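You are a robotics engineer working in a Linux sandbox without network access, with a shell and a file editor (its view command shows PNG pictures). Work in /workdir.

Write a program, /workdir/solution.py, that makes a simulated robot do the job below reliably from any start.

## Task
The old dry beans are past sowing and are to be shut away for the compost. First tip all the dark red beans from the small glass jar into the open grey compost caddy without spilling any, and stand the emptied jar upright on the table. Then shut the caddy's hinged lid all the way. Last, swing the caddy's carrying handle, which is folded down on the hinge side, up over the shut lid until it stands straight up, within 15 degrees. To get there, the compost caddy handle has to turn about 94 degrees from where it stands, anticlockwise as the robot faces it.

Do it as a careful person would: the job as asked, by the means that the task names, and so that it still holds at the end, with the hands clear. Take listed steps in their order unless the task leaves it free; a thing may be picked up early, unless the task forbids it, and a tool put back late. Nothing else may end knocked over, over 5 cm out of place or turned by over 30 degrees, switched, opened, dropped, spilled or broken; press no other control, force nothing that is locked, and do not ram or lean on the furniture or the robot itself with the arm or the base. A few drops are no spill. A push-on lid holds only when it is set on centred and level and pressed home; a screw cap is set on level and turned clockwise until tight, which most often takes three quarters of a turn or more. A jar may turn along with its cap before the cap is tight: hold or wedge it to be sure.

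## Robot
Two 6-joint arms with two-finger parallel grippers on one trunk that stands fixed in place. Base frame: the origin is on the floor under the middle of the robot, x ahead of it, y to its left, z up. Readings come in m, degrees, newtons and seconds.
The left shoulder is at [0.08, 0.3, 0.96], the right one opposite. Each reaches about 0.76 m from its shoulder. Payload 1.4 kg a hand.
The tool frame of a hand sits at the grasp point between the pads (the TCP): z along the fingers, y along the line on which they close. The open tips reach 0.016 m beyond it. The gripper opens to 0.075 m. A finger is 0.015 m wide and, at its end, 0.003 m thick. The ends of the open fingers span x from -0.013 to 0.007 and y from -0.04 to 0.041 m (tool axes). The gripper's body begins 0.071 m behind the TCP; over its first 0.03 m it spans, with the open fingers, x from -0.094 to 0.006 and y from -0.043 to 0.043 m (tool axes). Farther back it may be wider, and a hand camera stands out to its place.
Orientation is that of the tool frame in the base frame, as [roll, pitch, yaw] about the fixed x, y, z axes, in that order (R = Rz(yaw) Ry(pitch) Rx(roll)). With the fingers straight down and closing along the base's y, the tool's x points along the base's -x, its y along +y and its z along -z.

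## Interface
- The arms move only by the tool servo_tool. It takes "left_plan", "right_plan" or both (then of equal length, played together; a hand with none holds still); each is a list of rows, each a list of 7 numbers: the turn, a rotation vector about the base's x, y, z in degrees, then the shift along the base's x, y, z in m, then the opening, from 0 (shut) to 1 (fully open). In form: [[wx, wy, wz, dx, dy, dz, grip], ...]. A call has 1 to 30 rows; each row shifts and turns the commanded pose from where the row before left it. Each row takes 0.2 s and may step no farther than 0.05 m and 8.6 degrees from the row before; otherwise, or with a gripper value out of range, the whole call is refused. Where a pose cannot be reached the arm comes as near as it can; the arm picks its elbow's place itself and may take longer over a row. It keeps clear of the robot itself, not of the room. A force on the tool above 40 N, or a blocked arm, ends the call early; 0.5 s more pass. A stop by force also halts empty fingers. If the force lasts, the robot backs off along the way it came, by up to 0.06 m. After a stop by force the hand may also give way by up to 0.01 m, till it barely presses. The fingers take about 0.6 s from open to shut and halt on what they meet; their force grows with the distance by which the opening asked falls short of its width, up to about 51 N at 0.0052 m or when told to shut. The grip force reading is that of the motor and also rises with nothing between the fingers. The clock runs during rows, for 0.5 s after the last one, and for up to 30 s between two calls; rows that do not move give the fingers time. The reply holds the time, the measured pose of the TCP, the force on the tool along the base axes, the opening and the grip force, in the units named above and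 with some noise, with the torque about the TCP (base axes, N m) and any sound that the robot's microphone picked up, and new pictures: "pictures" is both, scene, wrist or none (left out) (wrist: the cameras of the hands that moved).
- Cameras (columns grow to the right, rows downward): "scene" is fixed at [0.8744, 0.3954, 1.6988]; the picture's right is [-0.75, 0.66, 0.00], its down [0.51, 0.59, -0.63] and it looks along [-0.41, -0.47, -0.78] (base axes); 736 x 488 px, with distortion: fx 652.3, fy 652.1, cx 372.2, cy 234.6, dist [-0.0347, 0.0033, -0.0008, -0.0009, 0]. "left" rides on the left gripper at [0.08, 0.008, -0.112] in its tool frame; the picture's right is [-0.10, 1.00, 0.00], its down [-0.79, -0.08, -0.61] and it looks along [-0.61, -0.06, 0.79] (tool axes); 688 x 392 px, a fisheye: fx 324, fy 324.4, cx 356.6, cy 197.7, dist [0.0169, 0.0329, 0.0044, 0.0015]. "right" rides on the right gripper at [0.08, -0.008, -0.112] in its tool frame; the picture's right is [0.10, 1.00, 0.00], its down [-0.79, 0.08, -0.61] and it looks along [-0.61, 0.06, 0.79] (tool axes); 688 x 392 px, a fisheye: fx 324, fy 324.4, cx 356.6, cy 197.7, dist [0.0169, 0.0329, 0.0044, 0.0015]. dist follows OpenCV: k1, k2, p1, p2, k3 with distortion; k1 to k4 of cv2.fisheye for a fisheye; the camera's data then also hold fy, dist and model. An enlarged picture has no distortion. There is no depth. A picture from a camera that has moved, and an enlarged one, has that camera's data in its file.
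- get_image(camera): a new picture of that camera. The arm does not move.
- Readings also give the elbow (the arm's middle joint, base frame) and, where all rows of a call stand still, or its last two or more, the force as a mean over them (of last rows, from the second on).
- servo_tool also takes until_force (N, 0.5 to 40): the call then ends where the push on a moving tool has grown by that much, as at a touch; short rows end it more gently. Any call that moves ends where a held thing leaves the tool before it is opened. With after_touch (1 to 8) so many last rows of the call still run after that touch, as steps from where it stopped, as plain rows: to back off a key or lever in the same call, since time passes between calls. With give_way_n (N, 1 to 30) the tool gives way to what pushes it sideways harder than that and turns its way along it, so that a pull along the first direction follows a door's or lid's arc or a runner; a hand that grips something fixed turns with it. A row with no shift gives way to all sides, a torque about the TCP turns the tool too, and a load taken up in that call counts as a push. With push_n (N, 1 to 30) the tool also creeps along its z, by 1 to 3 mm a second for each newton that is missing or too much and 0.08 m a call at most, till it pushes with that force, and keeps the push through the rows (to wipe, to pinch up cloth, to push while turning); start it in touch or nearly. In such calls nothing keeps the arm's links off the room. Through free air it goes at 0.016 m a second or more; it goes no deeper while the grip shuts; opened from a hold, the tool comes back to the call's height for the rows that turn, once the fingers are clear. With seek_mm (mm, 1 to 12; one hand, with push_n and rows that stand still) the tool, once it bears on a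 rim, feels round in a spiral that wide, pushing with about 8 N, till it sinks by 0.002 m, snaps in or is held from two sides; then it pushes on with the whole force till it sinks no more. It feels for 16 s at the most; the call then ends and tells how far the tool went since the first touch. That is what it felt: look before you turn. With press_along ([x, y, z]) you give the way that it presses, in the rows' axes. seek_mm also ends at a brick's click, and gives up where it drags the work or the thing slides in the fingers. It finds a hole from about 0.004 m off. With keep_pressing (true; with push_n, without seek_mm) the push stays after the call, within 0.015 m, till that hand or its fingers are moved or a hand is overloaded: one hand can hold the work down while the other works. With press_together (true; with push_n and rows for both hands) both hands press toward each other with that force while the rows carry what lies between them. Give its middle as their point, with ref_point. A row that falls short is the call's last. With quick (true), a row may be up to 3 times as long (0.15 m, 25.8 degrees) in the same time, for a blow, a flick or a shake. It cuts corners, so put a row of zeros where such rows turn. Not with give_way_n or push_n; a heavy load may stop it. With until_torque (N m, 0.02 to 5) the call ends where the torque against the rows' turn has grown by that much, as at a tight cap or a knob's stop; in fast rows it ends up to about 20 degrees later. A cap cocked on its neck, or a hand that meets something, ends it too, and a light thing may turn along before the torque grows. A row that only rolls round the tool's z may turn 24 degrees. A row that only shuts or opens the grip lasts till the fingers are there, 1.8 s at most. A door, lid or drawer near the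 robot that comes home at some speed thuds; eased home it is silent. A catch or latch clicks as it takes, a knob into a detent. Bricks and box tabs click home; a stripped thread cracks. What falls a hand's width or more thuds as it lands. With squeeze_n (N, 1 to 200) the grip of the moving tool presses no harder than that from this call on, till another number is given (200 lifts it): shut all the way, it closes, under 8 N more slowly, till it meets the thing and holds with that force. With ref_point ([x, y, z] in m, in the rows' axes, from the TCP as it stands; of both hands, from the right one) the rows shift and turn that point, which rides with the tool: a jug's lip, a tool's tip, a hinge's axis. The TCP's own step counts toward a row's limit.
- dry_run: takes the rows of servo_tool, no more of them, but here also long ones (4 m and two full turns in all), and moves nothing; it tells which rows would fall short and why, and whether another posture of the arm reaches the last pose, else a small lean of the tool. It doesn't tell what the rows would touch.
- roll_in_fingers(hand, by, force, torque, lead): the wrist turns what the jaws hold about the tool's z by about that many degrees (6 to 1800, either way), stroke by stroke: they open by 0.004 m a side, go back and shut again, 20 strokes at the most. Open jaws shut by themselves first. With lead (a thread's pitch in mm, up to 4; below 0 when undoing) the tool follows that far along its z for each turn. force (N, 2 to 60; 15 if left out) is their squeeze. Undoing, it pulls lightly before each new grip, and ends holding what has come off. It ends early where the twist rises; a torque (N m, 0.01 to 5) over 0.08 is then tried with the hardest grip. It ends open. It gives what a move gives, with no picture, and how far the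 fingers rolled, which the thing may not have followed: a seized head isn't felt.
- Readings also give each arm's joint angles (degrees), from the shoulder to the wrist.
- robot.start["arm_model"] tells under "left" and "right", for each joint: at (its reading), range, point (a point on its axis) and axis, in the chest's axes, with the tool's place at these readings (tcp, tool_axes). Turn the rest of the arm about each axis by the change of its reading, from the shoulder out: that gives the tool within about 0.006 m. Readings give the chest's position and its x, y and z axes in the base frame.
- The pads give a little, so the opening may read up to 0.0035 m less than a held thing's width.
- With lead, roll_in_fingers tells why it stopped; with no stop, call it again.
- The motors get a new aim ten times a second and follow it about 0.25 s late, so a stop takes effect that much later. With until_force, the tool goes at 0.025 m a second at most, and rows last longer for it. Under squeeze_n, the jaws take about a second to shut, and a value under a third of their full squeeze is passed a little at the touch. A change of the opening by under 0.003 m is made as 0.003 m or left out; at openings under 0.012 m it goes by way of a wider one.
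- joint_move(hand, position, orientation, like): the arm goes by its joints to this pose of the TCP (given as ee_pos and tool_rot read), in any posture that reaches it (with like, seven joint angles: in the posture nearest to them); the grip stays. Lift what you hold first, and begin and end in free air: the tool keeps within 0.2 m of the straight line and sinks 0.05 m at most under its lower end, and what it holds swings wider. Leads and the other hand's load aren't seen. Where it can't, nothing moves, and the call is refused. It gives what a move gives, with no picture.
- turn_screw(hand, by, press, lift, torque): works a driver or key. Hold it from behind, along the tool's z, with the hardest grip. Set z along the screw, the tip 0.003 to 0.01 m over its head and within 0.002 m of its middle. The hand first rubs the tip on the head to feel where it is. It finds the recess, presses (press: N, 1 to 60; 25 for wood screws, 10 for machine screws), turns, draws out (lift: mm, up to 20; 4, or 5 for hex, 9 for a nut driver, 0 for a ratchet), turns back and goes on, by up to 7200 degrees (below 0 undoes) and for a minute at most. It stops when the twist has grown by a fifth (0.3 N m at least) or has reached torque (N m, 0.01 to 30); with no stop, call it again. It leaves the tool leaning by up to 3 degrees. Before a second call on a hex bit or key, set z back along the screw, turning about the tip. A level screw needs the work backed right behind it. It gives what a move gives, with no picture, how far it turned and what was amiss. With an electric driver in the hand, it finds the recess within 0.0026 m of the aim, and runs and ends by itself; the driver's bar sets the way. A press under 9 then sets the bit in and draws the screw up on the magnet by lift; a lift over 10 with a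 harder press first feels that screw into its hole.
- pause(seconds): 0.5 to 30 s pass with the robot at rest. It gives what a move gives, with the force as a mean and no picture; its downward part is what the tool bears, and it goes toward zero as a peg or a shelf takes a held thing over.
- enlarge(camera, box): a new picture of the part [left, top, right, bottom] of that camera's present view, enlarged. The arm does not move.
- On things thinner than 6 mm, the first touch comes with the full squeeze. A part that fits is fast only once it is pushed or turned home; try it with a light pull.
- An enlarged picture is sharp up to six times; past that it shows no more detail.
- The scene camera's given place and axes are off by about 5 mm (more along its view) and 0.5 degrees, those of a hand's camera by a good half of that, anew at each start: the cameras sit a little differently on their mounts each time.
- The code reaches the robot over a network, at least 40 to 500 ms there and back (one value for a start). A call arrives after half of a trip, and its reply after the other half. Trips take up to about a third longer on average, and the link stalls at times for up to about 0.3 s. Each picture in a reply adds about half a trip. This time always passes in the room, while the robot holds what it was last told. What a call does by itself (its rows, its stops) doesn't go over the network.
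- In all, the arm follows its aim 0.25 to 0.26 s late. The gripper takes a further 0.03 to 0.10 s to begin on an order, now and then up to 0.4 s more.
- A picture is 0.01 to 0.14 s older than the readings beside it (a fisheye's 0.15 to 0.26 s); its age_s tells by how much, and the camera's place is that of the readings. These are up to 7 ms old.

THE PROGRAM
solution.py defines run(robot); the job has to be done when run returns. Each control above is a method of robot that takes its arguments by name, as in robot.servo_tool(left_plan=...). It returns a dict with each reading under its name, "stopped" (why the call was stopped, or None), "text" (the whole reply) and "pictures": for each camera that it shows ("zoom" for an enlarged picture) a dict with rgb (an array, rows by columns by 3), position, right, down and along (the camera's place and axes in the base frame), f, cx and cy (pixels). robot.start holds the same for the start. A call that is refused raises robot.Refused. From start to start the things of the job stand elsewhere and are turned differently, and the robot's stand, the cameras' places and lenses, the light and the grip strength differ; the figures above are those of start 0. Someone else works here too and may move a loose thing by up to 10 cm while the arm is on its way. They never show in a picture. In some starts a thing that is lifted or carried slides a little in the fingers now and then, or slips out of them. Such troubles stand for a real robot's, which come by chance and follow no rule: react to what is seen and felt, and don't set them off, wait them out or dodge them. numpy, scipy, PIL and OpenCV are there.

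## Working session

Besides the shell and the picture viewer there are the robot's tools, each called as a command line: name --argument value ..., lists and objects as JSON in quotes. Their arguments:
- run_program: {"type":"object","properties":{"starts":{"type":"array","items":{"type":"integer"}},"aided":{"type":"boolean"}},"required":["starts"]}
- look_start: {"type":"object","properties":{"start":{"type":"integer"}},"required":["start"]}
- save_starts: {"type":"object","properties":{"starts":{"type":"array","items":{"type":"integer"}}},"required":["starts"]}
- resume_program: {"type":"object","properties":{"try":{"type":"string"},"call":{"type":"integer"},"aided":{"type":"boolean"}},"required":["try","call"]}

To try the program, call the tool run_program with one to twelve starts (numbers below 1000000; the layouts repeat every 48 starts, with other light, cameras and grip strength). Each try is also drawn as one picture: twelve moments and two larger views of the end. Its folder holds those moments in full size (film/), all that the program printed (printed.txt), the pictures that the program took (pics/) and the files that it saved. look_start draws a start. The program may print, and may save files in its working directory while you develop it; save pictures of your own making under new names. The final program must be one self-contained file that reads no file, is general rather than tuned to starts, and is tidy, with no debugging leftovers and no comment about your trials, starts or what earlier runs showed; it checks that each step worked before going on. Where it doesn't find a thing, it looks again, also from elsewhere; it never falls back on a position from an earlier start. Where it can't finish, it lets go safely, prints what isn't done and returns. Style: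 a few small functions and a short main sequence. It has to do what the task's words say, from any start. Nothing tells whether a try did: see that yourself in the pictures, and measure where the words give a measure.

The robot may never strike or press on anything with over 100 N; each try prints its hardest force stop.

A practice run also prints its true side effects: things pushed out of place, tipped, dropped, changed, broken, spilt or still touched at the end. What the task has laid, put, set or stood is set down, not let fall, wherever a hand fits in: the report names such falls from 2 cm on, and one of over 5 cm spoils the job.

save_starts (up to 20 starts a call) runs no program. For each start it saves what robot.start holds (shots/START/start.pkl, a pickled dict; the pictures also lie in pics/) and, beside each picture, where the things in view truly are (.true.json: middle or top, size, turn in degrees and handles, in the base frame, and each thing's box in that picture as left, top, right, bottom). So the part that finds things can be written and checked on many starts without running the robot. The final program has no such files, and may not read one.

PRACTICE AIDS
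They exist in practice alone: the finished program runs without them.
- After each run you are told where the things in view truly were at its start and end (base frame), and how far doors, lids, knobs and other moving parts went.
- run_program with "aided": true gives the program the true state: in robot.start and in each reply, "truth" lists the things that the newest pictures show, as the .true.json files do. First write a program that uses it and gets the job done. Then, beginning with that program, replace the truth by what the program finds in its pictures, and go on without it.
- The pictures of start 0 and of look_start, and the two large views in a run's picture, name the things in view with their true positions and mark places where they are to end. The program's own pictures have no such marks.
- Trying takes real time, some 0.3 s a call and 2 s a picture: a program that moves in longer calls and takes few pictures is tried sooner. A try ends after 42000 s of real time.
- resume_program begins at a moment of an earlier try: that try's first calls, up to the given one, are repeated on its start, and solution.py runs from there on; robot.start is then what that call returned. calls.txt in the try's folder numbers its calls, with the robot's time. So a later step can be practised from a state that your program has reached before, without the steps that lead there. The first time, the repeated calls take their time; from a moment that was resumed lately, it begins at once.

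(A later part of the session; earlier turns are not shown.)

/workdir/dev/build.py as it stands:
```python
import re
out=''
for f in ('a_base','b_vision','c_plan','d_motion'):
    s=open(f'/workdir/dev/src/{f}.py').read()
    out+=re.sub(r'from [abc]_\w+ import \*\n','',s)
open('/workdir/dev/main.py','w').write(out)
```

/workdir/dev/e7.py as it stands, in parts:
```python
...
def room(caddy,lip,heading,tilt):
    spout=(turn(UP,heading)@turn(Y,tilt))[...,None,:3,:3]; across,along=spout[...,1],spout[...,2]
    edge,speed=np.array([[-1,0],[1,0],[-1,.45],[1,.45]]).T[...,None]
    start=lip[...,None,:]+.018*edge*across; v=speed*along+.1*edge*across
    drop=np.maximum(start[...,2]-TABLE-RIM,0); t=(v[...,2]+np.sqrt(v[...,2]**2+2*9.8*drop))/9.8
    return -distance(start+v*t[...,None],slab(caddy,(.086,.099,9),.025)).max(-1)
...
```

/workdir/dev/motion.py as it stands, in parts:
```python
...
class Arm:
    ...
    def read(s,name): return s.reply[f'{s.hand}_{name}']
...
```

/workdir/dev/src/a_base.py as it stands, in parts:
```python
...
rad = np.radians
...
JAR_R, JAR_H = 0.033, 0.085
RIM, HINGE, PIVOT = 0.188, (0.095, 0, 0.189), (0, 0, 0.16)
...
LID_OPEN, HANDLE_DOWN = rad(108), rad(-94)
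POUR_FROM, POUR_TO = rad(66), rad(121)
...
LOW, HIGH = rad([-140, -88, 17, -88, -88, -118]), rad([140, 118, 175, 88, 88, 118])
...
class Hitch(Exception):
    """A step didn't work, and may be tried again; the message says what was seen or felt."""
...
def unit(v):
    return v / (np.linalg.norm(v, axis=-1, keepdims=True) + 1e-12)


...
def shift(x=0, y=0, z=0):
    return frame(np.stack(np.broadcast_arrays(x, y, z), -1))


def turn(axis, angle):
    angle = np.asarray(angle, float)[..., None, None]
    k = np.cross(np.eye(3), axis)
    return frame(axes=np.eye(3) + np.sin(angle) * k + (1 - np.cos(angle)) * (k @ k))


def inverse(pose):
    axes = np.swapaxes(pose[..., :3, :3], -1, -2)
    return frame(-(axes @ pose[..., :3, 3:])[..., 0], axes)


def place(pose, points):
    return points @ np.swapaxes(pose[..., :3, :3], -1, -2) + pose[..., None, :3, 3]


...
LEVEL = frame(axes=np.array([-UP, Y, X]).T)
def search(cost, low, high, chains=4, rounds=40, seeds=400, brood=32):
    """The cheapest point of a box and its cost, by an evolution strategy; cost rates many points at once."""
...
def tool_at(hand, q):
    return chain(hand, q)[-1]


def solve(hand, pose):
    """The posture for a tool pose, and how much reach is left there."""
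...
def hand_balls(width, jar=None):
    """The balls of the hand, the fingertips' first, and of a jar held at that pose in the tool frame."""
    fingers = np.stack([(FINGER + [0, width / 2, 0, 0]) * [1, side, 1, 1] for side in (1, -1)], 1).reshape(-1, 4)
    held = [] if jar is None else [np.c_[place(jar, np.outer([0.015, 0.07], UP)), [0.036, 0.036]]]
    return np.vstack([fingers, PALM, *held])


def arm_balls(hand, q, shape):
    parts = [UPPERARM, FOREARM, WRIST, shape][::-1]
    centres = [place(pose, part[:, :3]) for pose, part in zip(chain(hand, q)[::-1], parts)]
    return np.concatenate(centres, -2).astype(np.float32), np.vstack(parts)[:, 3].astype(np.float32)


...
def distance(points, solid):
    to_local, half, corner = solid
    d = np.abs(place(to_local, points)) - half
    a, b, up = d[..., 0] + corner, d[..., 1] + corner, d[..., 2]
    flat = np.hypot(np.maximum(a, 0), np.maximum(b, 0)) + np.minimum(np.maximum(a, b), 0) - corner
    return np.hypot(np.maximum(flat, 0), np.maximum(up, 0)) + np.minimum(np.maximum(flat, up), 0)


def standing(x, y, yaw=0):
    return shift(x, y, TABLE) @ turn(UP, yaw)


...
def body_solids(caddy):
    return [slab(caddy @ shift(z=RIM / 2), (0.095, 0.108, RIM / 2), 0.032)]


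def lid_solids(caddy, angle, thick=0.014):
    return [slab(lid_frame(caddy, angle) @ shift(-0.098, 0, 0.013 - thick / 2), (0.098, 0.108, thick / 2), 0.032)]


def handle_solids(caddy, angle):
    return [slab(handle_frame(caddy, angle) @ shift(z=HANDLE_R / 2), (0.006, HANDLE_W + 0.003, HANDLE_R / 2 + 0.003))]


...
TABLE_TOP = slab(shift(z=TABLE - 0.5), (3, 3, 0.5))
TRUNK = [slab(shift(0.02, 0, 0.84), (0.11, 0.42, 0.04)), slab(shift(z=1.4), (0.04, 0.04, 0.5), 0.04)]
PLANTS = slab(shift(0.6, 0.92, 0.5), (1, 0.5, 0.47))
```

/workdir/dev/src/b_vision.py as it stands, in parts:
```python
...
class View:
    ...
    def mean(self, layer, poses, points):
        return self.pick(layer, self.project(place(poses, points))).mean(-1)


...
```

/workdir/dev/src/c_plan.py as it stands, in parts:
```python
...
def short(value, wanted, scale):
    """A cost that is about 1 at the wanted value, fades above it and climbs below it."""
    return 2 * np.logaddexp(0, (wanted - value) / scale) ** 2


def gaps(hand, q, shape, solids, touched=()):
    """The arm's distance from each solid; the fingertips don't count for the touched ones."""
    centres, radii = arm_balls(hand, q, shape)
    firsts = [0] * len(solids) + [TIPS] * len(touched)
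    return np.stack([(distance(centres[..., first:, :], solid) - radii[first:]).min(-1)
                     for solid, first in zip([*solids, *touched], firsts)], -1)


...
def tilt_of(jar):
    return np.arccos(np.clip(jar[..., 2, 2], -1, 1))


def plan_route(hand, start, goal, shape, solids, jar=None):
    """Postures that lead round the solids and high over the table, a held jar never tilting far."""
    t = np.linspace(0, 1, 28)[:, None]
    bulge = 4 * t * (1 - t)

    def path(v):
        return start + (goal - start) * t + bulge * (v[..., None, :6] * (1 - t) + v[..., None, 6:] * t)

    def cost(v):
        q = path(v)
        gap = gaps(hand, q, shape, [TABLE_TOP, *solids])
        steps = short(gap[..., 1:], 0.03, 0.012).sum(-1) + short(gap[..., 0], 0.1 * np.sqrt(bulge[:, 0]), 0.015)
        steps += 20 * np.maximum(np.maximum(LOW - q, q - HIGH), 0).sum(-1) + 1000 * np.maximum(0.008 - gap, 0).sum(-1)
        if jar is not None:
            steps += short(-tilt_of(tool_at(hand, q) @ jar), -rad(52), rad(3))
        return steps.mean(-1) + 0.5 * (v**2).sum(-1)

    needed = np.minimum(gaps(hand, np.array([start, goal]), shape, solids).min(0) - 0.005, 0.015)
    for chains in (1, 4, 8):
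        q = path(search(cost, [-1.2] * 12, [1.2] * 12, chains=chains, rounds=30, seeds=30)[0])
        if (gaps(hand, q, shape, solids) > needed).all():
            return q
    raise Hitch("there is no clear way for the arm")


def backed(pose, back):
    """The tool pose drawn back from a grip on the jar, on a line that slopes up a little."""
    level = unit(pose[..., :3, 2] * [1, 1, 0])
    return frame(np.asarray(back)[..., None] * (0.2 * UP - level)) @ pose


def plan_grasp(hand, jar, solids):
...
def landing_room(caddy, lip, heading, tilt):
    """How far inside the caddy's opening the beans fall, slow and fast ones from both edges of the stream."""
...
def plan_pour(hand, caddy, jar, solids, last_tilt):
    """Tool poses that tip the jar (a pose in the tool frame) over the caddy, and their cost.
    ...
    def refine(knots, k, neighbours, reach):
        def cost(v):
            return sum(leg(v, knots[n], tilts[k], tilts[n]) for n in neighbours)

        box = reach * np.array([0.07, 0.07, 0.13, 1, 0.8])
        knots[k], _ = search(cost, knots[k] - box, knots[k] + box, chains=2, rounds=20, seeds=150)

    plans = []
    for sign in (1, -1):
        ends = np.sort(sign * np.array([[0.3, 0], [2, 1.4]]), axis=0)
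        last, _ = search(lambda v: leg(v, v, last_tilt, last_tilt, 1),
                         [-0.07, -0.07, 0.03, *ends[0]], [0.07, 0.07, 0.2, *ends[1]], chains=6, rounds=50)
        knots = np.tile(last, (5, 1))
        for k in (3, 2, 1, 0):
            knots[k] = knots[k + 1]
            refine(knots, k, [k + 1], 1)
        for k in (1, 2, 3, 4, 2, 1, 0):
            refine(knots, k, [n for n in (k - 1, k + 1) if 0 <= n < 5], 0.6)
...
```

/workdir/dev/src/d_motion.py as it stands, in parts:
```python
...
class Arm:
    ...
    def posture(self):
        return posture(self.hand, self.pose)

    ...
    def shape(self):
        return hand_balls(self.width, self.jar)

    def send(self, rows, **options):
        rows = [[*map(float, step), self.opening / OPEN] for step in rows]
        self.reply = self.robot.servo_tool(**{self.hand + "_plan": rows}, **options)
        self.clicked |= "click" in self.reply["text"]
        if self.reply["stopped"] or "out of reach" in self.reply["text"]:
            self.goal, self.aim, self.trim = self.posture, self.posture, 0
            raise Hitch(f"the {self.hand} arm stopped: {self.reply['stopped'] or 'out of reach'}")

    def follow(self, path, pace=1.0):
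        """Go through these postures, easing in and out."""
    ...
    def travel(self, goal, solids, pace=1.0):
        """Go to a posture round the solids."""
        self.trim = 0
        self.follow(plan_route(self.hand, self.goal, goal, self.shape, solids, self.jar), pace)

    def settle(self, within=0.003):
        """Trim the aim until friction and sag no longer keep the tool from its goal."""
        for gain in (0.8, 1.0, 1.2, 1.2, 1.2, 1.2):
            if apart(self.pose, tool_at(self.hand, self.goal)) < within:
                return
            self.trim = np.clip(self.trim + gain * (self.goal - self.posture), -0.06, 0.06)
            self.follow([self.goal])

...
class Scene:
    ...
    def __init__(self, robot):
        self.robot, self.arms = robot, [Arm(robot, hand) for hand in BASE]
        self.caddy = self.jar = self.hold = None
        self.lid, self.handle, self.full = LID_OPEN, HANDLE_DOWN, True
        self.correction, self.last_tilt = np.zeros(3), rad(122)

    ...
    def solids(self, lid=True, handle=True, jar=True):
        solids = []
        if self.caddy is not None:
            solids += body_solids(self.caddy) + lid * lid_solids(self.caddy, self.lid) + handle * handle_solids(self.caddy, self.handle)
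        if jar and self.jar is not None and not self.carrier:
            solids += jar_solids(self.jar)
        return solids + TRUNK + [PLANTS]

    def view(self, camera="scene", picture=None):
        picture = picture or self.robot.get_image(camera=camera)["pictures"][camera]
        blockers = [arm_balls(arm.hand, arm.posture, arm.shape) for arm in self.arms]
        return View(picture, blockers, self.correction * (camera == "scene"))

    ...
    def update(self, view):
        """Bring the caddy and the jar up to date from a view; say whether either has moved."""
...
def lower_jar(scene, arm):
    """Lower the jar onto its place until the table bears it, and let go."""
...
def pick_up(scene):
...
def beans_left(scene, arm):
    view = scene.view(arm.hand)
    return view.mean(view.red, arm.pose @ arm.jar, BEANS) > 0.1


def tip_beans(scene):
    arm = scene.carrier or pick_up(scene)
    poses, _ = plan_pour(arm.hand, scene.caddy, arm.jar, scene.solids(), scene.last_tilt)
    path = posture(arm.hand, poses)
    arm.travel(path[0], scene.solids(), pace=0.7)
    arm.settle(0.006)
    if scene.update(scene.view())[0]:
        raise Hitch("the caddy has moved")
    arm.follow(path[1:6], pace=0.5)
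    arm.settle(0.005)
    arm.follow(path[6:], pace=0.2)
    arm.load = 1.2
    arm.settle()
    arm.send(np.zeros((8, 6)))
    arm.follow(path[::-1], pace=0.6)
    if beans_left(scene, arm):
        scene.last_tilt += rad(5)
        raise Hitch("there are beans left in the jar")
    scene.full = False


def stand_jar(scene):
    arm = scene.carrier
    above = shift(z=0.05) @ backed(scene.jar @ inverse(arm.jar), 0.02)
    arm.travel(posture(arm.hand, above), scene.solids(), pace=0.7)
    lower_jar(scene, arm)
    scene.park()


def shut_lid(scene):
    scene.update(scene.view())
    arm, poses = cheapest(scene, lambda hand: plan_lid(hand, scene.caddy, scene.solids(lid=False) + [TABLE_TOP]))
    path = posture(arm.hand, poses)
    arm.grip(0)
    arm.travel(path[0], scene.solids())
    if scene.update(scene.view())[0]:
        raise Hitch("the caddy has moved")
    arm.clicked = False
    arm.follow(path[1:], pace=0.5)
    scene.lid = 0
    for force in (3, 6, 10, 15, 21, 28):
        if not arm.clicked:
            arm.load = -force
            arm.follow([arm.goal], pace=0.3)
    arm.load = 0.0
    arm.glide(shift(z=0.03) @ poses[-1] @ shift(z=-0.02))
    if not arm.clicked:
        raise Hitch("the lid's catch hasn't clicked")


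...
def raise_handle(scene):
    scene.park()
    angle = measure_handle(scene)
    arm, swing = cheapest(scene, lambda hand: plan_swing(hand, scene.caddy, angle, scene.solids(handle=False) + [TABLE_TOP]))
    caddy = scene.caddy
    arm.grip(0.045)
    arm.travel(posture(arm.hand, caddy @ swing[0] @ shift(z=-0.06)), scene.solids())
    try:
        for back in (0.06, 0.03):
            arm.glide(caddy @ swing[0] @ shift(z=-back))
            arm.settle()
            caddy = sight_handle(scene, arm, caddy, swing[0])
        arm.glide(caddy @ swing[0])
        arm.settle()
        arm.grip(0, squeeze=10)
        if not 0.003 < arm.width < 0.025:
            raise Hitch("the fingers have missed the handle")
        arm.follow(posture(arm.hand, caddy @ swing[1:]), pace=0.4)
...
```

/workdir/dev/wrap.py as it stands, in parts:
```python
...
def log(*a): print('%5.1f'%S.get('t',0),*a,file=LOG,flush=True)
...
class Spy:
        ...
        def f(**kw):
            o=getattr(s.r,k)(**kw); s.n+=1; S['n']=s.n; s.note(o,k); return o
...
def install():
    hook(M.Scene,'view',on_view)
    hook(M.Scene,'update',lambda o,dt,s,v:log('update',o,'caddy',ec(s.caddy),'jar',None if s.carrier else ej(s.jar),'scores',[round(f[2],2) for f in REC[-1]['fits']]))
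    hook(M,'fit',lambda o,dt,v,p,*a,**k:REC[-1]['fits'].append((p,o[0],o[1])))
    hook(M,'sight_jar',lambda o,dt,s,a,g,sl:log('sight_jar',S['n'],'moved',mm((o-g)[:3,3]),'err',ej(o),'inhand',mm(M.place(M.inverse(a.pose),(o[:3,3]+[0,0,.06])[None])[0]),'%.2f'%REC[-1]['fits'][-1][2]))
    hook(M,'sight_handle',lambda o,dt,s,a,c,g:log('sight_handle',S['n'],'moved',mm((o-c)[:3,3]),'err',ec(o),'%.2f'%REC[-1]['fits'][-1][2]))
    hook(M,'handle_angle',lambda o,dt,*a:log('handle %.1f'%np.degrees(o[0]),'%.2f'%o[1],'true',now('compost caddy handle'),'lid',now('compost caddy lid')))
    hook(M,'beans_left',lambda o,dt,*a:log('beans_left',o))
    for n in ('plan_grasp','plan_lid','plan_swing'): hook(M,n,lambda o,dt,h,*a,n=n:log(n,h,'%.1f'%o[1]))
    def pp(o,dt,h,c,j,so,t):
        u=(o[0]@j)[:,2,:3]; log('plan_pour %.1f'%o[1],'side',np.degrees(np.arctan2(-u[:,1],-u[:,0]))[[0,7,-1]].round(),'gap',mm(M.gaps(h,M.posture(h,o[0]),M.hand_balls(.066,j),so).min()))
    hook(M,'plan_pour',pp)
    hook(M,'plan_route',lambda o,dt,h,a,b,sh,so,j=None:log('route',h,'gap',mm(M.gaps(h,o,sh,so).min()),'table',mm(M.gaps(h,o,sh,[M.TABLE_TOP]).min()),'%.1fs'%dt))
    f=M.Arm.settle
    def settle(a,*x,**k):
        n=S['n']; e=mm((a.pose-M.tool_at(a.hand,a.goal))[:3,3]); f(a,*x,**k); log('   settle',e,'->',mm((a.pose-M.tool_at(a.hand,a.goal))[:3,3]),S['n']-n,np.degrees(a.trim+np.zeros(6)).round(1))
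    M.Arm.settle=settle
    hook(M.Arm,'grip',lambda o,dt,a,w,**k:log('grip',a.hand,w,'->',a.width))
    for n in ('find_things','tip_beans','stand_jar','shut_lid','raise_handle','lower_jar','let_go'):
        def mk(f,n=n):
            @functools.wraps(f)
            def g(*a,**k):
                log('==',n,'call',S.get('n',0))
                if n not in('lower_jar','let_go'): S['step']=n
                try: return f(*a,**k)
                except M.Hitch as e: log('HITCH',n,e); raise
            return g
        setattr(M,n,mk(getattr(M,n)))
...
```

```bash
cd /workdir/dev; cat > e8.py <<'E'
import sys,pickle,time; sys.path.insert(0,'/workdir/dev/src')
from c_plan import *
np.set_printoptions(precision=0,suppress=True,linewidth=170)
L=pickle.load(open('/workdir/dev/layouts.pkl','rb')); deg=np.degrees
p,h=float(sys.argv[1]),float(sys.argv[2])
for s in map(int,sys.argv[3:]):
    c=standing(*L[s]['caddy']); W=body_solids(c)+lid_solids(c,LID_OPEN)+handle_solids(c,HANDLE_DOWN)+TRUNK+[PLANTS]
    jar=inverse(shift(0,0,h)@turn(Y,rad(p))@LEVEL); P,k=plan_pour('right',c,jar,W,POUR_TO); q,sl=solve('right',P); J=P@jar; u=J[:,2,:3]
    down=unit(-u*[1,1,0]); lip=(J@shift(*(JAR_R*down[:,:2].T),JAR_H))[:,:3,3]; hd=np.arctan2(J[:,1,2],J[:,0,2]); room=landing_room(c,lip,hd,tilt_of(J))
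    cen,r=arm_balls('right',q,hand_balls(.066,jar)); d=distance(cen,W[1])-r; print(s,'%.1f'%k)
    for i in range(0,17,2): print('  %3.0f side%4.0f'%(deg(tilt_of(J[i])),deg(np.arctan2(-u[i,1],-u[i,0]))),(place(inverse(c),lip[i:i+1])[0]-[0,0,RIM])*1e3,deg(q[i]),'sl%3.0f'%(sl[i]*1e3),gaps('right',q[i],hand_balls(.066,jar),W)[:3]*1e3,'ball',d[i].argmin(),'room%3.0f'%(room[i]*1e3))
E
python e8.py 24 .06 1 27 11; python e8.py 20 .066 27 1
```

```text
1 3.6
   66 side  72 [-59. -76.  78.] [ 37.  62.  27.  34.  41. -97.] sl  3 [44. 26. 78.] ball 38 room-14
   76 side  61 [-45. -59.  58.] [  38.   61.   30.   36.   29. -107.] sl  5 [37. 22. 63.] ball 38 room  5
   85 side  50 [-31. -42.  38.] [  39.   61.   30.   38.   15. -115.] sl  5 [29. 27. 51.] ball 38 room 20
   91 side  48 [-19. -29.  41.] [  41.   60.   34.   34.    4. -115.] sl  8 [37. 26. 58.] ball 38 room 28
   97 side  45 [ -6. -16.  43.] [  42.   63.   29.   35.   -7. -114.] sl  5 [33. 30. 55.] ball 38 room 37
  103 side  46 [ 5. -6. 54.] [  43.   62.   33.   28.  -15. -114.] sl  7 [35. 34. 57.] ball 38 room 41
  109 side  47 [16.  3. 64.] [  44.   64.   30.   26.  -24. -116.] sl  5 [37. 37. 59.] ball 39 room 47
  115 side  50 [21. -8. 73.] [  47.   63.   34.   20.  -37. -115.] sl  8 [36. 36. 58.] ball 39 room 40
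  121 side  52 [ 26. -18.  82.] [  49.   67.   28.   19.  -49. -116.] sl  4 [36. 36. 59.] ball 39 room 34
27 2.4
   66 side -77 [ 40.  40. 192.] [ 42.  48.  32.  31. -14.  77.] sl  7 [157.  38. 184.] ball 39 room  7
   76 side -79 [ 32.  17. 187.] [ 41.  50.  34.  22. -10.  84.] sl  8 [166.  37. 192.] ball 38 room 21
   85 side -80 [ 23.  -6. 183.] [40. 55. 32. 15. -7. 91.] sl  6 [160.  35. 183.] ball 38 room 30
   91 side -74 [ 21. -11. 165.] [39. 56. 31. 17. -4. 99.] sl  6 [139.  35. 162.] ball 37 room 33
   97 side -69 [ 19. -16. 148.] [ 38.  58.  29.  19.  -1. 106.] sl  5 [118.  35. 141.] ball 38 room 36
  103 side -59 [ 17. -10. 112.] [ 35.  59.  34.  20.  10. 112.] sl  8 [ 82.  27. 105.] ball 38 room 37
  109 side -49 [15. -4. 76.] [ 32.  64.  28.  25.  23. 116.] sl  4 [47. 35. 69.] ball 38 room 43
  115 side -52 [24.  7. 79.] [ 29.  63.  34.  18.  37. 115.] sl  8 [41. 37. 63.] ball 39 room 37
  121 side -54 [33. 17. 83.] [ 27.  67.  30.  16.  50. 116.] sl  5 [35. 31. 57.] ball 39 room 33
11 3.7
   66 side  77 [-40. -48.  75.] [ 55.  61.  35.  19. -31. -59.] sl  9 [40. 42. 64.] ball 38 room 12
   76 side  75 [-28. -41.  66.] [ 55.  63.  34.  18. -35. -68.] sl  8 [45. 37. 69.] ball 39 room 20
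   85 side  72 [-16. -34.  58.] [ 55.  66.  31.  17. -40. -77.] sl  6 [40. 29. 64.] ball 39 room 26
   91 side  63 [-11. -27.  54.] [ 53.  64.  33.  22. -30. -88.] sl  7 [36. 23. 65.] ball 38 room 27
   97 side  54 [ -5. -20.  50.] [  51.   65.   28.   29.  -23. -100.] sl  4 [33. 27. 59.] ball 38 room 32
  103 side  51 [ 6. -9. 57.] [  50.   65.   28.   27.  -23. -108.] sl  4 [34. 32. 56.] ball 38 room 39
  109 side  48 [16.  2. 63.] [  49.   64.   30.   24.  -24. -115.] sl  5 [35. 36. 57.] ball 38 room 47
  115 side  51 [22. -9. 73.] [  52.   63.   34.   18.  -37. -115.] sl  8 [35. 35. 57.] ball 39 room 38
  121 side  54 [ 28. -20.  83.] [  54.   67.   29.   17.  -50. -116.] sl  4 [36. 35. 58.] ball 39 room 32
27 2.2
   66 side -76 [ 38.  37. 193.] [ 42.  47.  32.  31. -16.  77.] sl  7 [159.  37. 186.] ball 39 room  9
   76 side -78 [ 31.  15. 188.] [40. 50. 34. 23. -9. 83.] sl  8 [166.  37. 193.] ball 38 room 23
   85 side -79 [ 24.  -8. 182.] [39. 54. 31. 16. -3. 90.] sl  6 [161.  35. 185.] ball 38 room 33
   91 side -74 [ 22. -12. 165.] [39. 56. 31. 19. -4. 98.] sl  6 [141.  35. 163.] ball 38 room 34
   97 side -68 [ 20. -17. 147.] [ 39.  57.  30.  20.  -3. 105.] sl  5 [120.  34. 143.] ball 38 room 37
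  103 side -60 [ 19. -11. 117.] [ 36.  58.  33.  22.   7. 111.] sl  7 [ 89.  29. 112.] ball 38 room 38
  109 side -51 [18. -6. 86.] [ 33.  62.  29.  27.  18. 115.] sl  5 [58. 34. 81.] ball 38 room 42
  115 side -53 [24.  2. 86.] [ 30.  61.  35.  20.  32. 115.] sl  8 [49. 40. 71.] ball 39 room 39
  121 side -55 [30. 10. 87.] [ 28.  66.  29.  19.  45. 116.] sl  5 [40. 36. 62.] ball 39 room 39
1 2.4
   66 side  70 [-40. -50.  76.] [ 49.  59.  34.  26. -26. -59.] sl  8 [42. 45. 66.] ball 38 room 11
   76 side  68 [-28. -41.  66.] [ 49.  61.  33.  25. -29. -68.] sl  8 [45. 37. 69.] ball 39 room 20
   85 side  67 [-16. -32.  56.] [ 49.  62.  34.  22. -32. -77.] sl  8 [46. 29. 70.] ball 39 room 26
   91 side  64 [ -8. -24.  59.] [ 48.  62.  34.  22. -31. -85.] sl  8 [43. 28. 72.] ball 39 room 30
   97 side  61 [  1. -17.  61.] [ 47.  62.  34.  22. -30. -93.] sl  8 [40. 28. 70.] ball 39 room 34
  103 side  54 [ 8. -8. 61.] [  45.   62.   33.   25.  -24. -104.] sl  7 [38. 31. 63.] ball 38 room 40
  109 side  47 [15.  2. 61.] [  44.   62.   33.   27.  -20. -115.] sl  7 [37. 37. 59.] ball 39 room 48
  115 side  49 [21. -6. 72.] [  46.   61.   36.   22.  -32. -115.] sl 10 [37. 36. 59.] ball 39 room 42
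  121 side  52 [ 27. -13.  82.] [  48.   65.   32.   20.  -44. -116.] sl  6 [38. 36. 61.] ball 39 room 39
```

```bash
cd /workdir/dev; python - <<'E'
s=open('src/c_plan.py').read()
s=s.replace('''    for sign in (1, -1):
        ends = np.sort''','''    for sign in (1, -1) * 4:
        if len(plans) > 1 and min(price for price, _ in plans) < 1.2:
            break
        ends = np.sort''')
a=s.index('def plan_route'); b=s.index('def backed')
s=s[:a]+'''def plan_route(hand, start, goal, shape, solids, jar=None):
    """Postures that lead round the solids and high over the table, a held jar never tilting far."""
    t, ends = np.linspace(0, 1, 28)[:, None], np.array([start, goal])
    bulge = 4 * t * (1 - t)

    def path(v):
        return start + (goal - start) * t + bulge * (v[..., None, :6] * (1 - t) + v[..., None, 6:] * t)

    def overtilt(q):
        if jar is None:
            return np.zeros(q.shape[:-1])
        allowed = np.maximum(np.linspace(*tilt_of(tool_at(hand, ends) @ jar), len(t)), rad(48))
        return np.maximum(tilt_of(tool_at(hand, q) @ jar) - allowed, 0)

    def cost(v):
        q = path(v)
        gap = gaps(hand, q, shape, [TABLE_TOP, *solids])
        steps = short(gap[..., 1:], 0.03, 0.012).sum(-1) + short(gap[..., 0], 0.1 * np.sqrt(bulge[:, 0]), 0.015)
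        steps += 20 * np.maximum(np.maximum(LOW - q, q - HIGH), 0).sum(-1) + 1000 * np.maximum(0.008 - gap, 0).sum(-1)
        return (steps + (overtilt(q) / rad(4)) ** 2).mean(-1) + 0.5 * (v**2).sum(-1)

    at_start, at_goal = gaps(hand, ends, shape, solids)
    needed = np.minimum(at_start - 0.005, np.clip(at_goal - 0.005, 0.002, 0.015))
    for chains in (1, 4, 8):
        q = path(search(cost, [-1.2] * 12, [1.2] * 12, chains=chains, rounds=30, seeds=30)[0])
        if (gaps(hand, q, shape, solids) > needed).all() and overtilt(q).max() < rad(8):
            return q
    raise Hitch("there is no clear way for the arm")


'''+s[b:]
open('src/c_plan.py','w').write(s)

s=open('src/d_motion.py').read()
s=s.replace("np.zeros(3), rad(122)","np.zeros(3), POUR_TO")
a=s.index('def tip_beans'); b=s.index('def stand_jar')
s=s[:a]+'''def tip_beans(scene):
    arm = scene.carrier or pick_up(scene)
    scene.view(arm.hand)
    poses, _ = plan_pour(arm.hand, scene.caddy, arm.jar, scene.solids(), scene.last_tilt)
    path = posture(arm.hand, poses)
    arm.travel(path[0], scene.solids(), pace=0.7)
    arm.settle(0.006)
    scene.view(arm.hand)
    if scene.update(scene.view())[0]:
        raise Hitch("the caddy has moved")
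    arm.follow(path[1:5], pace=0.4)
    arm.settle(0.005)
    arm.follow(path[5:11], pace=0.25)
    arm.settle(0.006)
    scene.view(arm.hand)
    arm.follow(path[11:], pace=0.15)
    arm.load = 1.2
    arm.settle(0.005)
    arm.send(np.zeros((8, 6)))
    scene.view(arm.hand)
    arm.follow(path[::-1], pace=0.6)
    if beans_left(scene, arm):
        scene.last_tilt += rad(5)
        raise Hitch("there are beans left in the jar")
    scene.full = False


'''+s[b:]
s=s.replace('''    arm.travel(posture(arm.hand, above), scene.solids(), pace=0.7)
    lower_jar(scene, arm)
''','''    arm.travel(posture(arm.hand, above), scene.solids(), pace=0.7)
    scene.view(arm.hand)
    lower_jar(scene, arm)
    scene.view(arm.hand)
''')
s=s.replace('''    arm.travel(posture(arm.hand, caddy @ swing[0] @ shift(z=-0.06)), scene.solids())
''','''    arm.travel(posture(arm.hand, caddy @ swing[0] @ shift(z=-0.06)), scene.solids())
    if scene.update(scene.view())[0]:
        raise Hitch("the caddy has moved")
''')
s=s.replace("(3, 6, 10, 15, 21, 28)","(3, 6, 10, 15, 21, 28, 34)")
open('src/d_motion.py','w').write(s)
s=open('wrap.py').read()
s=s.replace("[[0,7,-1]]","[::4]").replace("[round(f[2],2) for f","[round(float(f[2]),2) for f").replace("log('update',o,","log('update',[int(x) for x in o],")
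open('wrap.py','w').write(s)
E
python build.py; cd ..; cat > solution.py <<'E'
import sys; sys.path.insert(0,'/workdir/dev')
from wrap import run
E
```

```text
(no output)
```

run_program --starts '[0,1,12,22,25,30]' --aided true

```text
start 0: the program ran to its end; ended at 223 s after 87 calls; force stops 0; side effects: none; picture: runs/020_start0/film.png
truly, at the start (base frame, m): jar of bean seeds middle [0.759, -0.207, 0.783], turned -17.0 degrees; compost caddy middle [0.521, 0.096, 0.834], turned -178.0 degrees; patio table top [0.647, 0.173, 0.74], turned -45.0 degrees; compost caddy lid middle [0.525, -0.035, 1.019], turned to 108.0 degrees (shut 0.0, open 108.0); compost caddy handle middle [0.524, 0.002, 0.893], turned to -94.0 degrees (shut -94.0, open 94.0); garden trowel middle [0.577, 0.428, 0.755], turned -37.0 degrees; watering can middle [0.262, 0.601, 0.846], turned 135.0 degrees; sponge middle [0.081, 0.456, 0.756]; leaf stalk middle [0.579, 0.61, 1.02], turned to -0.0 degrees (shut 0.0, open 60.0); elephant ear plant middle [0.707, 0.523, 0.898], turned -45.0 degrees; grey clay pot middle [0.707, 0.524, 0.812], turned -45.0 degrees
truly, at the end (base frame, m): jar of bean seeds middle [0.768, -0.21, 0.783], turned -40.0 degrees; compost caddy middle [0.518, 0.095, 0.834], turned -176.0 degrees; patio table top [0.647, 0.173, 0.74], turned -45.0 degrees; compost caddy lid middle [0.517, 0.096, 0.935], turned to -0.0 degrees (shut 0.0, open 108.0); compost caddy handle middle [0.517, 0.095, 0.994], turned to 0.3 degrees (shut -94.0, open 94.0); watering can middle [0.262, 0.601, 0.846], turned 135.0 degrees; sponge middle [0.081, 0.456, 0.756]
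truly, parts that move: compost caddy lid turns from 0 (shut) to 108 (open) degrees: 108 at the start, -0 to 108 on the way, -0 at the end; compost caddy handle turns from -94 (shut) to 94 (open) degrees: -94 at the start, -94 to 0.3 on the way, 0.3 at the end; leaf stalk turns from 0 (shut) to 60 (open) degrees: -0 at the start, -0 to -0 on the way, -0 at the end; leaf stalk turns from 0 (shut) to 60 (open) degrees: -0 at the start, -0 to -0 on the way, -0 at the end; leaf stalk turns from 0 (shut) to 60 (open) degrees: -0 at the start, -0 to -0 on the way, -0 at the end; leaf stalk turns from 0 (shut) to 60 (open) degrees: 0 at the start, 0 to 0 on the way, 0 at the end

start 1: the program ran to its end; ended at 290 s after 125 calls; force stops 0; side effects: spilled 1 ml, and the words allow no drop; caddy was pushed out of place; picture: runs/020_start1/film.png
truly, at the start (base frame, m): jar of bean seeds middle [0.732, -0.159, 0.783], turned 53.0 degrees; compost caddy middle [0.618, 0.129, 0.834], turned -167.0 degrees; patio table top [0.718, 0.173, 0.74], turned -45.0 degrees; compost caddy lid middle [0.648, 0.002, 1.019], turned to 108.0 degrees (shut 0.0, open 108.0); compost caddy handle middle [0.639, 0.038, 0.893], turned to -94.0 degrees (shut -94.0, open 94.0); garden trowel middle [0.647, 0.428, 0.755], turned -37.0 degrees; sponge middle [0.152, 0.456, 0.756]; watering can middle [0.332, 0.601, 0.846], turned 135.0 degrees; leaf stalk middle [0.65, 0.61, 1.02], turned to -0.0 degrees (shut 0.0, open 60.0); elephant ear plant middle [0.778, 0.523, 0.898], turned -45.0 degrees; grey clay pot middle [0.777, 0.524, 0.812], turned -45.0 degrees
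truly, at the end (base frame, m): jar of bean seeds middle [0.726, -0.159, 0.783], turned 59.0 degrees; compost caddy middle [0.646, 0.147, 0.834], turned 124.0 degrees; patio table top [0.718, 0.173, 0.74], turned -45.0 degrees; compost caddy lid middle [0.647, 0.148, 0.935], turned to -0.0 degrees (shut 0.0, open 108.0); compost caddy handle middle [0.568, 0.096, 0.893], turned to -94.0 degrees (shut -94.0, open 94.0); watering can middle [0.332, 0.601, 0.846], turned 135.0 degrees; sponge middle [0.152, 0.456, 0.756]
truly, parts that move: compost caddy lid turns from 0 (shut) to 108 (open) degrees: 108 at the start, -0 to 108 on the way, -0 at the end; compost caddy handle turns from -94 (shut) to 94 (open) degrees: -94 at the start, -94 to -94 on the way, -94 at the end; leaf stalk turns from 0 (shut) to 60 (open) degrees: -0 at the start, -0 to -0 on the way, -0 at the end; leaf stalk turns from 0 (shut) to 60 (open) degrees: 0 at the start, 0 to 0 on the way, 0 at the end; leaf stalk turns from 0 (shut) to 60 (open) degrees: -0 at the start, -0 to -0 on the way, -0 at the end; leaf stalk turns from 0 (shut) to 60 (open) degrees: -0 at the start, -0 to -0 on the way, -0 at the end
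tip_beans: the right arm stopped: stopped in row 5 (right hand): the held thing left the tool; the commanded pose is now the measured one
shut_lid: the right arm stopped: stopped in row 7 (right hand): the arm was blocked (hand on something outside); the commanded pose is now the measured one
shut_lid: the right arm stopped: stopped in row 9 (right hand): the arm was blocked (hand on something outside); the commanded pose is now the measured one
shut_lid: the caddy has moved
shut_lid: the right arm stopped: stopped in row 10 (right hand): the arm was blocked (hand on something outside); the commanded pose is now the measured one
shut_lid: the caddy has moved
Not done: shut_lid

start 12: the program ran to its end; ended at 979 s after 371 calls; force stops 0; side effects: seed jar tipped; spilled 32 ml or g; spilled 32 ml, and the words allow no drop; seed jar was dropped, not set down; something was spilt; picture: runs/020_start12/film.png
truly, at the start (base frame, m): jar of bean seeds middle [0.576, -0.137, 0.783], turned 58.0 degrees; compost caddy middle [0.481, 0.035, 0.834], turned -135.0 degrees; compost caddy lid middle [0.574, -0.057, 1.019], turned to 108.0 degrees (shut 0.0, open 108.0); compost caddy handle middle [0.548, -0.031, 0.893], turned to -94.0 degrees (shut -94.0, open 94.0); garden trowel middle [0.612, 0.393, 0.755], turned -37.0 degrees; watering can middle [0.297, 0.566, 0.846], turned 135.0 degrees; leaf stalk middle [0.615, 0.575, 1.02], turned to -0.0 degrees (shut 0.0, open 60.0); elephant ear plant middle [0.743, 0.488, 0.898], turned -45.0 degrees; grey clay pot middle [0.742, 0.488, 0.812], turned -45.0 degrees
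truly, at the end (base frame, m): compost caddy middle [0.481, 0.035, 0.834], turned -135.0 degrees; patio table top [0.682, 0.138, 0.74], turned -45.0 degrees; compost caddy lid middle [0.574, -0.057, 1.019], turned to 108.0 degrees (shut 0.0, open 108.0); compost caddy handle middle [0.548, -0.031, 0.893], turned to -94.0 degrees (shut -94.0, open 94.0)
truly, parts that move: compost caddy lid turns from 0 (shut) to 108 (open) degrees: 108 at the start, 108 to 108 on the way, 108 at the end; compost caddy handle turns from -94 (shut) to 94 (open) degrees: -94 at the start, -94 to -94 on the way, -94 at the end; leaf stalk turns from 0 (shut) to 60 (open) degrees: -0 at the start, -0 to -0 on the way, -0 at the end
tip_beans: no camera shows the caddy and the jar
tip_beans: the jar isn't where the hand expects it
tip_beans: the jar isn't where the hand expects it
tip_beans: the jar isn't where the hand expects it
tip_beans: the jar isn't where the hand expects it
Not done: tip_beans

start 22: the program ran to its end; ended at 156 s after 101 calls; force stops 5, the hardest at 40 N; side effects: none; picture: runs/020_start22/film.png
truly, at the start (base frame, m): jar of bean seeds middle [0.82, -0.293, 0.783], turned -1.0 degrees; compost caddy middle [0.493, 0.147, 0.834], turned -111.0 degrees; patio table top [0.718, 0.103, 0.74], turned -45.0 degrees; compost caddy lid middle [0.615, 0.101, 1.019], turned to 108.0 degrees (shut 0.0, open 108.0); compost caddy handle middle [0.581, 0.114, 0.893], turned to -94.0 degrees (shut -94.0, open 94.0); sponge middle [0.152, 0.385, 0.756]; watering can middle [0.332, 0.53, 0.846], turned 135.0 degrees; garden trowel middle [0.647, 0.358, 0.755], turned -37.0 degrees; leaf stalk middle [0.65, 0.54, 1.02], turned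 to -0.0 degrees (shut 0.0, open 60.0); elephant ear bulb middle [0.443, 0.717, 0.789], turned 115.0 degrees
truly, at the end (base frame, m): jar of bean seeds middle [0.834, -0.294, 0.783], turned -22.0 degrees; compost caddy middle [0.493, 0.147, 0.834], turned -111.0 degrees; patio table top [0.718, 0.103, 0.74], turned -45.0 degrees; compost caddy lid middle [0.615, 0.101, 1.019], turned to 108.0 degrees (shut 0.0, open 108.0); compost caddy handle middle [0.581, 0.114, 0.893], turned to -94.0 degrees (shut -94.0, open 94.0); soil scoop middle [0.955, -0.134, 0.761], turned -35.0 degrees; green mixing tub middle [0.997, -0.417, 0.776], turned -45.0 degrees; watering can middle [0.332, 0.53, 0.846], turned 135.0 degrees; sponge middle [0.152, 0.385, 0.756]; monstera plant label middle [1.033, -0.085, 0.741], turned -41.0 degrees; money tree plant label middle [1.057, -0.06, 0.741], turned -46.0 degrees
truly, parts that move: compost caddy lid turns from 0 (shut) to 108 (open) degrees: 108 at the start, 108 to 108 on the way, 108 at the end; compost caddy handle turns from -94 (shut) to 94 (open) degrees: -94 at the start, -94 to -94 on the way, -94 at the end; leaf stalk turns from 0 (shut) to 60 (open) degrees: -0 at the start, -0 to -0 on the way, -0 at the end
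tip_beans: the right arm stopped: stopped in row 2 (right hand): the force on the tool passed its limit at 40 N (the readings are from after the stop); the commanded pose is now the measured one
tip_beans: the right arm stopped: stopped in row 2 (right hand): the force on the tool passed its limit at 40 N (the readings are from after the stop); the commanded pose is now the measured one
tip_beans: the right arm stopped: stopped in row 2 (right hand): the force on the tool passed its limit at 40 N (the readings are from after the stop); the commanded pose is now the measured one
tip_beans: the right arm stopped: stopped in row 2 (right hand): the force on the tool passed its limit at 40 N (the readings are from after the stop); the commanded pose is now the measured one
tip_beans: the right arm stopped: stopped in row 2 (right hand): the force on the tool passed its limit at 40 N (the readings are from after the stop); the commanded pose is now the measured one
Not done: tip_beans

start 25: the program ran to its end; ended at 329 s after 170 calls; force stops 0; side effects: none; picture: runs/020_start25/film.png
truly, at the start (base frame, m): jar of bean seeds middle [0.605, -0.033, 0.783], turned -177.0 degrees; compost caddy middle [0.402, 0.169, 0.834], turned -14.0 degrees; patio table top [0.647, 0.173, 0.74], turned -45.0 degrees; compost caddy lid middle [0.434, 0.295, 1.019], turned to 108.0 degrees (shut 0.0, open 108.0); compost caddy handle middle [0.425, 0.26, 0.893], turned to -94.0 degrees (shut -94.0, open 94.0); garden trowel middle [0.577, 0.428, 0.755], turned -37.0 degrees; watering can middle [0.262, 0.601, 0.846], turned 135.0 degrees; leaf stalk middle [0.579, 0.61, 1.02], turned to -0.0 degrees (shut 0.0, open 60.0); sponge middle [0.081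, 0.456, 0.756]; elephant ear plant middle [0.707, 0.523, 0.898], turned -45.0 degrees; grey clay pot middle [0.707, 0.524, 0.812], turned -45.0 degrees; elephant ear bulb middle [0.373, 0.788, 0.789], turned 115.0 degrees
truly, at the end (base frame, m): jar of bean seeds middle [0.631, -0.021, 0.783], turned 180.0 degrees; compost caddy middle [0.394, 0.199, 0.834], turned 1.0 degrees; patio table top [0.647, 0.173, 0.74], turned -45.0 degrees; compost caddy lid middle [0.394, 0.198, 0.935], turned to -0.0 degrees (shut 0.0, open 108.0); compost caddy handle middle [0.396, 0.105, 0.893], turned to 94.0 degrees (shut -94.0, open 94.0)
truly, parts that move: compost caddy lid turns from 0 (shut) to 108 (open) degrees: 108 at the start, -0 to 108 on the way, -0 at the end; compost caddy handle turns from -94 (shut) to 94 (open) degrees: -94 at the start, -94 to 94 on the way, 94 at the end; leaf stalk turns from 0 (shut) to 60 (open) degrees: -0 at the start, -0 to -0 on the way, -0 at the end; leaf stalk turns from 0 (shut) to 60 (open) degrees: -0 at the start, -0 to -0 on the way, -0 at the end; leaf stalk turns from 0 (shut) to 60 (open) degrees: -0 at the start, -0 to -0 on the way, -0 at the end; leaf stalk turns from 0 (shut) to 60 (open) degrees: 0 at the start, 0 to 0 on the way, 0 at the end
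find_things: the left arm stopped: out of reach
raise_handle: the fingers have missed the handle
raise_handle: the fingers have missed the handle
raise_handle: the left arm stopped: out of reach
raise_handle: the left arm stopped: out of reach
raise_handle: the fingers have missed the handle
Not done: raise_handle

start 30: the program ran to its end; ended at 236 s after 112 calls; force stops 0; side effects: none; picture: runs/020_start30/film.png
truly, at the start (base frame, m): jar of bean seeds middle [0.691, -0.211, 0.783], turned -98.0 degrees; compost caddy middle [0.586, 0.103, 0.834], turned 135.0 degrees; patio table top [0.682, 0.138, 0.74], turned -45.0 degrees; compost caddy lid middle [0.494, 0.01, 1.019], turned to 108.0 degrees (shut 0.0, open 108.0); compost caddy handle middle [0.52, 0.037, 0.893], turned to -94.0 degrees (shut -94.0, open 94.0); garden trowel middle [0.612, 0.393, 0.755], turned -37.0 degrees; watering can middle [0.297, 0.566, 0.846], turned 135.0 degrees; sponge middle [0.117, 0.421, 0.756]; leaf stalk middle [0.615, 0.575, 1.02], turned to -0.0 degrees (shut 0.0, open 60.0); elephant ear plant middle [0.743, 0.488, 0.898], turned -45.0 degrees; grey clay pot middle [0.742, 0.488, 0.812], turned -45.0 degrees
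truly, at the end (base frame, m): jar of bean seeds middle [0.708, -0.207, 0.783], turned -102.0 degrees; compost caddy middle [0.588, 0.106, 0.834], turned 136.0 degrees; patio table top [0.682, 0.138, 0.74], turned -45.0 degrees; compost caddy lid middle [0.589, 0.107, 0.935], turned to -0.0 degrees (shut 0.0, open 108.0); compost caddy handle middle [0.588, 0.105, 0.994], turned to -0.4 degrees (shut -94.0, open 94.0); watering can middle [0.297, 0.566, 0.846], turned 135.0 degrees; sponge middle [0.117, 0.421, 0.756]
truly, parts that move: compost caddy lid turns from 0 (shut) to 108 (open) degrees: 108 at the start, -0 to 108 on the way, -0 at the end; compost caddy handle turns from -94 (shut) to 94 (open) degrees: -94 at the start, -94 to -0.2 on the way, -0.4 at the end; leaf stalk turns from 0 (shut) to 60 (open) degrees: -0 at the start, -0 to -0 on the way, -0 at the end; leaf stalk turns from 0 (shut) to 60 (open) degrees: -0 at the start, -0 to -0 on the way, -0 at the end; leaf stalk turns from 0 (shut) to 60 (open) degrees: -0 at the start, -0 to -0 on the way, -0 at the end; leaf stalk turns from 0 (shut) to 60 (open) degrees: 0 at the start, 0 to 0 on the way, 0 at the end
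```

```bash
cd /workdir/runs; cut -c1-170 020_start1/log.txt | grep -v "settle\|plan_grasp left"
```

```text
  0.0 == find_things call 0
  0.0 update [0, 0] caddy [ 5 -5  0 -1] jar [-1 -7  0] scores [0.51, 0.51, 0.35, 0.36, 0.22, 0.34, 0.78]
  0.0 route left gap 46 table 130 0.4s
  8.6 route right gap 83 table 129 0.4s
 14.8 == tip_beans call 4
 14.8 update [0, 0] caddy [ 5 -5  0 -1] jar [-1 -7  0] scores [0.54, 0.75]
 14.8 plan_grasp right 0.1
 16.9 grip right 0.075 -> 0.075
 16.9 route right gap 83 table 151 0.4s
 22.5 update [0, 0] caddy [ 5 -5  0 -1] jar [-1 -7  0] scores [0.52, 0.77]
 22.5 sight_jar 9 moved [19 13 12] err [17  6 12] inhand [-71  11 184] 0.82
 28.1 sight_jar 13 moved [-7 -2  6] err [10  4 18] inhand [-22  -1  81] 0.79
 30.0 sight_jar 15 moved [ 0 -1 -2] err [10  3 16] inhand [-4 -2 48] 0.88
 32.1 sight_jar 17 moved [-2  0 -1] err [ 9  2 15] inhand [ 6 -2  1] 1.01
 36.8 grip right 0 -> 0.0657
 36.8 sight_jar 22 moved [1 2 1] err [ 9  3 16] inhand [-1  2  1] 0.91
 41.7    ! 24 ['stopped in row 5 (right hand): the held thing left the tool; the commanded pose is now the measured one']
 41.7 HITCH tip_beans the right arm stopped: stopped in row 5 (right hand): the held thing left the tool; the commanded pose is now the measured one
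 41.7 == let_go call 24
 43.3 grip right 0.075 -> 0.0745
 47.9 == tip_beans call 27
 47.9 update [0, 0] caddy [13  3  0 -1] jar [9 1 0] scores [0.54, 0.8]
 47.9 plan_grasp right 0.1
 50.0 grip right 0.075 -> 0.0745
 50.0 route right gap 77 table 151 0.6s
 52.4 update [0, 0] caddy [16  4  0 -1] jar [8 1 0] scores [0.51, 0.78]
 52.4 sight_jar 32 moved [13  5 14] err [21  6 14] inhand [-63   4 177] 0.78
 57.7 sight_jar 36 moved [-10  -3   4] err [11  3 17] inhand [-16   0  81] 0.85
 59.6 sight_jar 38 moved [-2 -1 -1] err [ 9  2 17] inhand [-5 -1 46] 0.89
 61.7 sight_jar 40 moved [ 1  0 -1] err [10  2 15] inhand [ 6 -1  5] 0.98
 65.9 grip right 0 -> 0.0652
 65.9 sight_jar 44 moved [ 0 -1  0] err [11  1 15] inhand [ 5 -1  2] 0.97
 71.4    held jar err [11  3 18] tilt 0 1 w 0.0652
 71.4 plan_pour 3.6 side [-59. -53. -49. -65. -68.] gap 40
 71.4 route right gap 43 table 48 0.4s
 97.9    held jar err [11  1 11] tilt 66 62 w 0.0637
 97.9    held jar err [11  1 11] tilt 66 62 w 0.0637
 97.9 update [0, 0] caddy [15  3  0 -1] jar None scores [0.54]
109.3    held jar err [ 7 -2 13] tilt 103 98 w 0.0637
124.3    held jar err [  2 -10  11] tilt 120 116 w 0.0636
131.9    held jar err [12  2 11] tilt 64 59 w 0.0631
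131.9 beans_left False
131.9 == stand_jar call 66
131.9 route right gap 43 table 48 0.4s
143.1    held jar err [21  5 14] tilt 1 11 w 0.0624
143.1 == lower_jar call 69
155.8 == let_go call 77
157.2 grip right 0.075 -> 0.075
161.8 route right gap 79 table 102 0.5s
168.9 == shut_lid call 83
168.9 update [0, 0] caddy [14  3  0  0] jar [-3  1 15] scores [0.53]
168.9 plan_lid left 3.5
168.9 plan_lid right 3.0
172.2 grip right 0 -> 0.0
172.2 route right gap 26 table 174 0.5s
180.3 update [0, 0] caddy [19  4  0 -1] jar [-3  1 15] scores [0.52]
192.4    ! 92 ['heard: click', 'stops so far: 1', 'stopped in row 7 (right hand): the arm was blocked (hand on something outside); the commanded pose is now the measured 
192.4 HITCH shut_lid the right arm stopped: stopped in row 7 (right hand): the arm was blocked (hand on something outside); the commanded pose is now the measured one
192.4 == shut_lid call 92
192.4 update [0, 0] caddy [19  5  0 -1] jar [-3  1 15] scores [0.43, 0.43, 0.43, 0.25, 0.28, 0.27, 0.28]
192.4 plan_lid left 3.4
192.4 plan_lid right 3.0
196.9    ! 94 ['stops so far: 1']
196.9 grip right 0 -> 0.0
196.9 route right gap 18 table 180 0.5s
202.8    ! 95 ['stops so far: 1']
202.8 update [0, 0] caddy [15  4  0 -1] jar [-3  1 15] scores [0.47]
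209.3    ! 97 ['stops so far: 1']
212.4    ! 98 ['stops so far: 1']
214.2    ! 99 ['stops so far: 1']
216.2    ! 100 ['stops so far: 1']
219.2    ! 101 ['stops so far: 2', 'stopped in row 9 (right hand): the arm was blocked (hand on something outside); the commanded pose is now the measured one']
219.2 HITCH shut_lid the right arm stopped: stopped in row 9 (right hand): the arm was blocked (hand on something outside); the commanded pose is now the measured one
219.2 == shut_lid call 101
219.2 update [1, 0] caddy [18  3  0  0] jar [-3  1 15] scores [0.07, 0.47, 0.47, 0.28, 0.37, 0.44, 0.29]
219.2 plan_lid left 2.1
219.2 plan_lid right 161.4
219.2 route right gap -1 table 148 0.4s
227.4    ! 103 ['stops so far: 2']
232.2    ! 104 ['stops so far: 2']
233.2    ! 105 ['stops so far: 2']
234.8    ! 106 ['stops so far: 2']
234.8 grip left 0 -> 0.0
234.8 route left gap 83 table 223 0.4s
241.6    ! 107 ['stops so far: 2']
241.6 update [1, 0] caddy [18  5  0  1] jar [-3  1 15] scores [0.12, 0.5, 0.51, 0.5, 0.34, 0.37, 0.34]
241.6 HITCH shut_lid the caddy has moved
241.6 == shut_lid call 108
241.6 update [0, 0] caddy [14  5  0  0] jar [-3  1 15] scores [0.52]
241.6 plan_lid left 3.0
241.6 plan_lid right 2.6
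241.6 route left gap 50 table 223 0.4s
251.8    ! 110 ['stops so far: 2']
252.6    ! 111 ['stops so far: 2']
253.8    ! 112 ['stops so far: 2']
253.8 grip right 0 -> 0.0
253.8 route right gap 83 table 223 0.3s
259.3    ! 113 ['stops so far: 2']
259.3 update [0, 0] caddy [18  5  0  1] jar [-3  1 15] scores [0.51]
265.7    ! 115 ['stops so far: 2']
269.7    ! 116 ['stops so far: 2']
271.3    ! 117 ['stops so far: 2']
273.3    ! 118 ['stops so far: 2']
275.5    ! 119 ['stops so far: 2']
277.9    ! 120 ['stops so far: 2']
281.0    ! 121 ['stops so far: 3', 'stopped in row 10 (right hand): the arm was blocked (hand on something outside); the commanded pose is now the measured one']
281.0 HITCH shut_lid the right arm stopped: stopped in row 10 (right hand): the arm was blocked (hand on something outside); the commanded pose is now the measured one
281.0 == shut_lid call 121
281.0 update [0, 0] caddy [14  5  0  0] jar [-3  1 15] scores [0.49]
281.0 plan_lid left 3.1
281.0 plan_lid right 2.6
283.8    ! 123 ['stops so far: 3']
283.8 grip right 0 -> 0.0
283.8 route right gap 18 table 201 0.4s
290.1    ! 124 ['stops so far: 3']
290.1 update [1, 0] caddy [16  3  0 -3] jar [-3  1 15] scores [0.06, 0.43, 0.43, 0.33, 0.33, 0.44, 0.33]
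290.1 HITCH shut_lid the caddy has moved
290.1 end real 435
```

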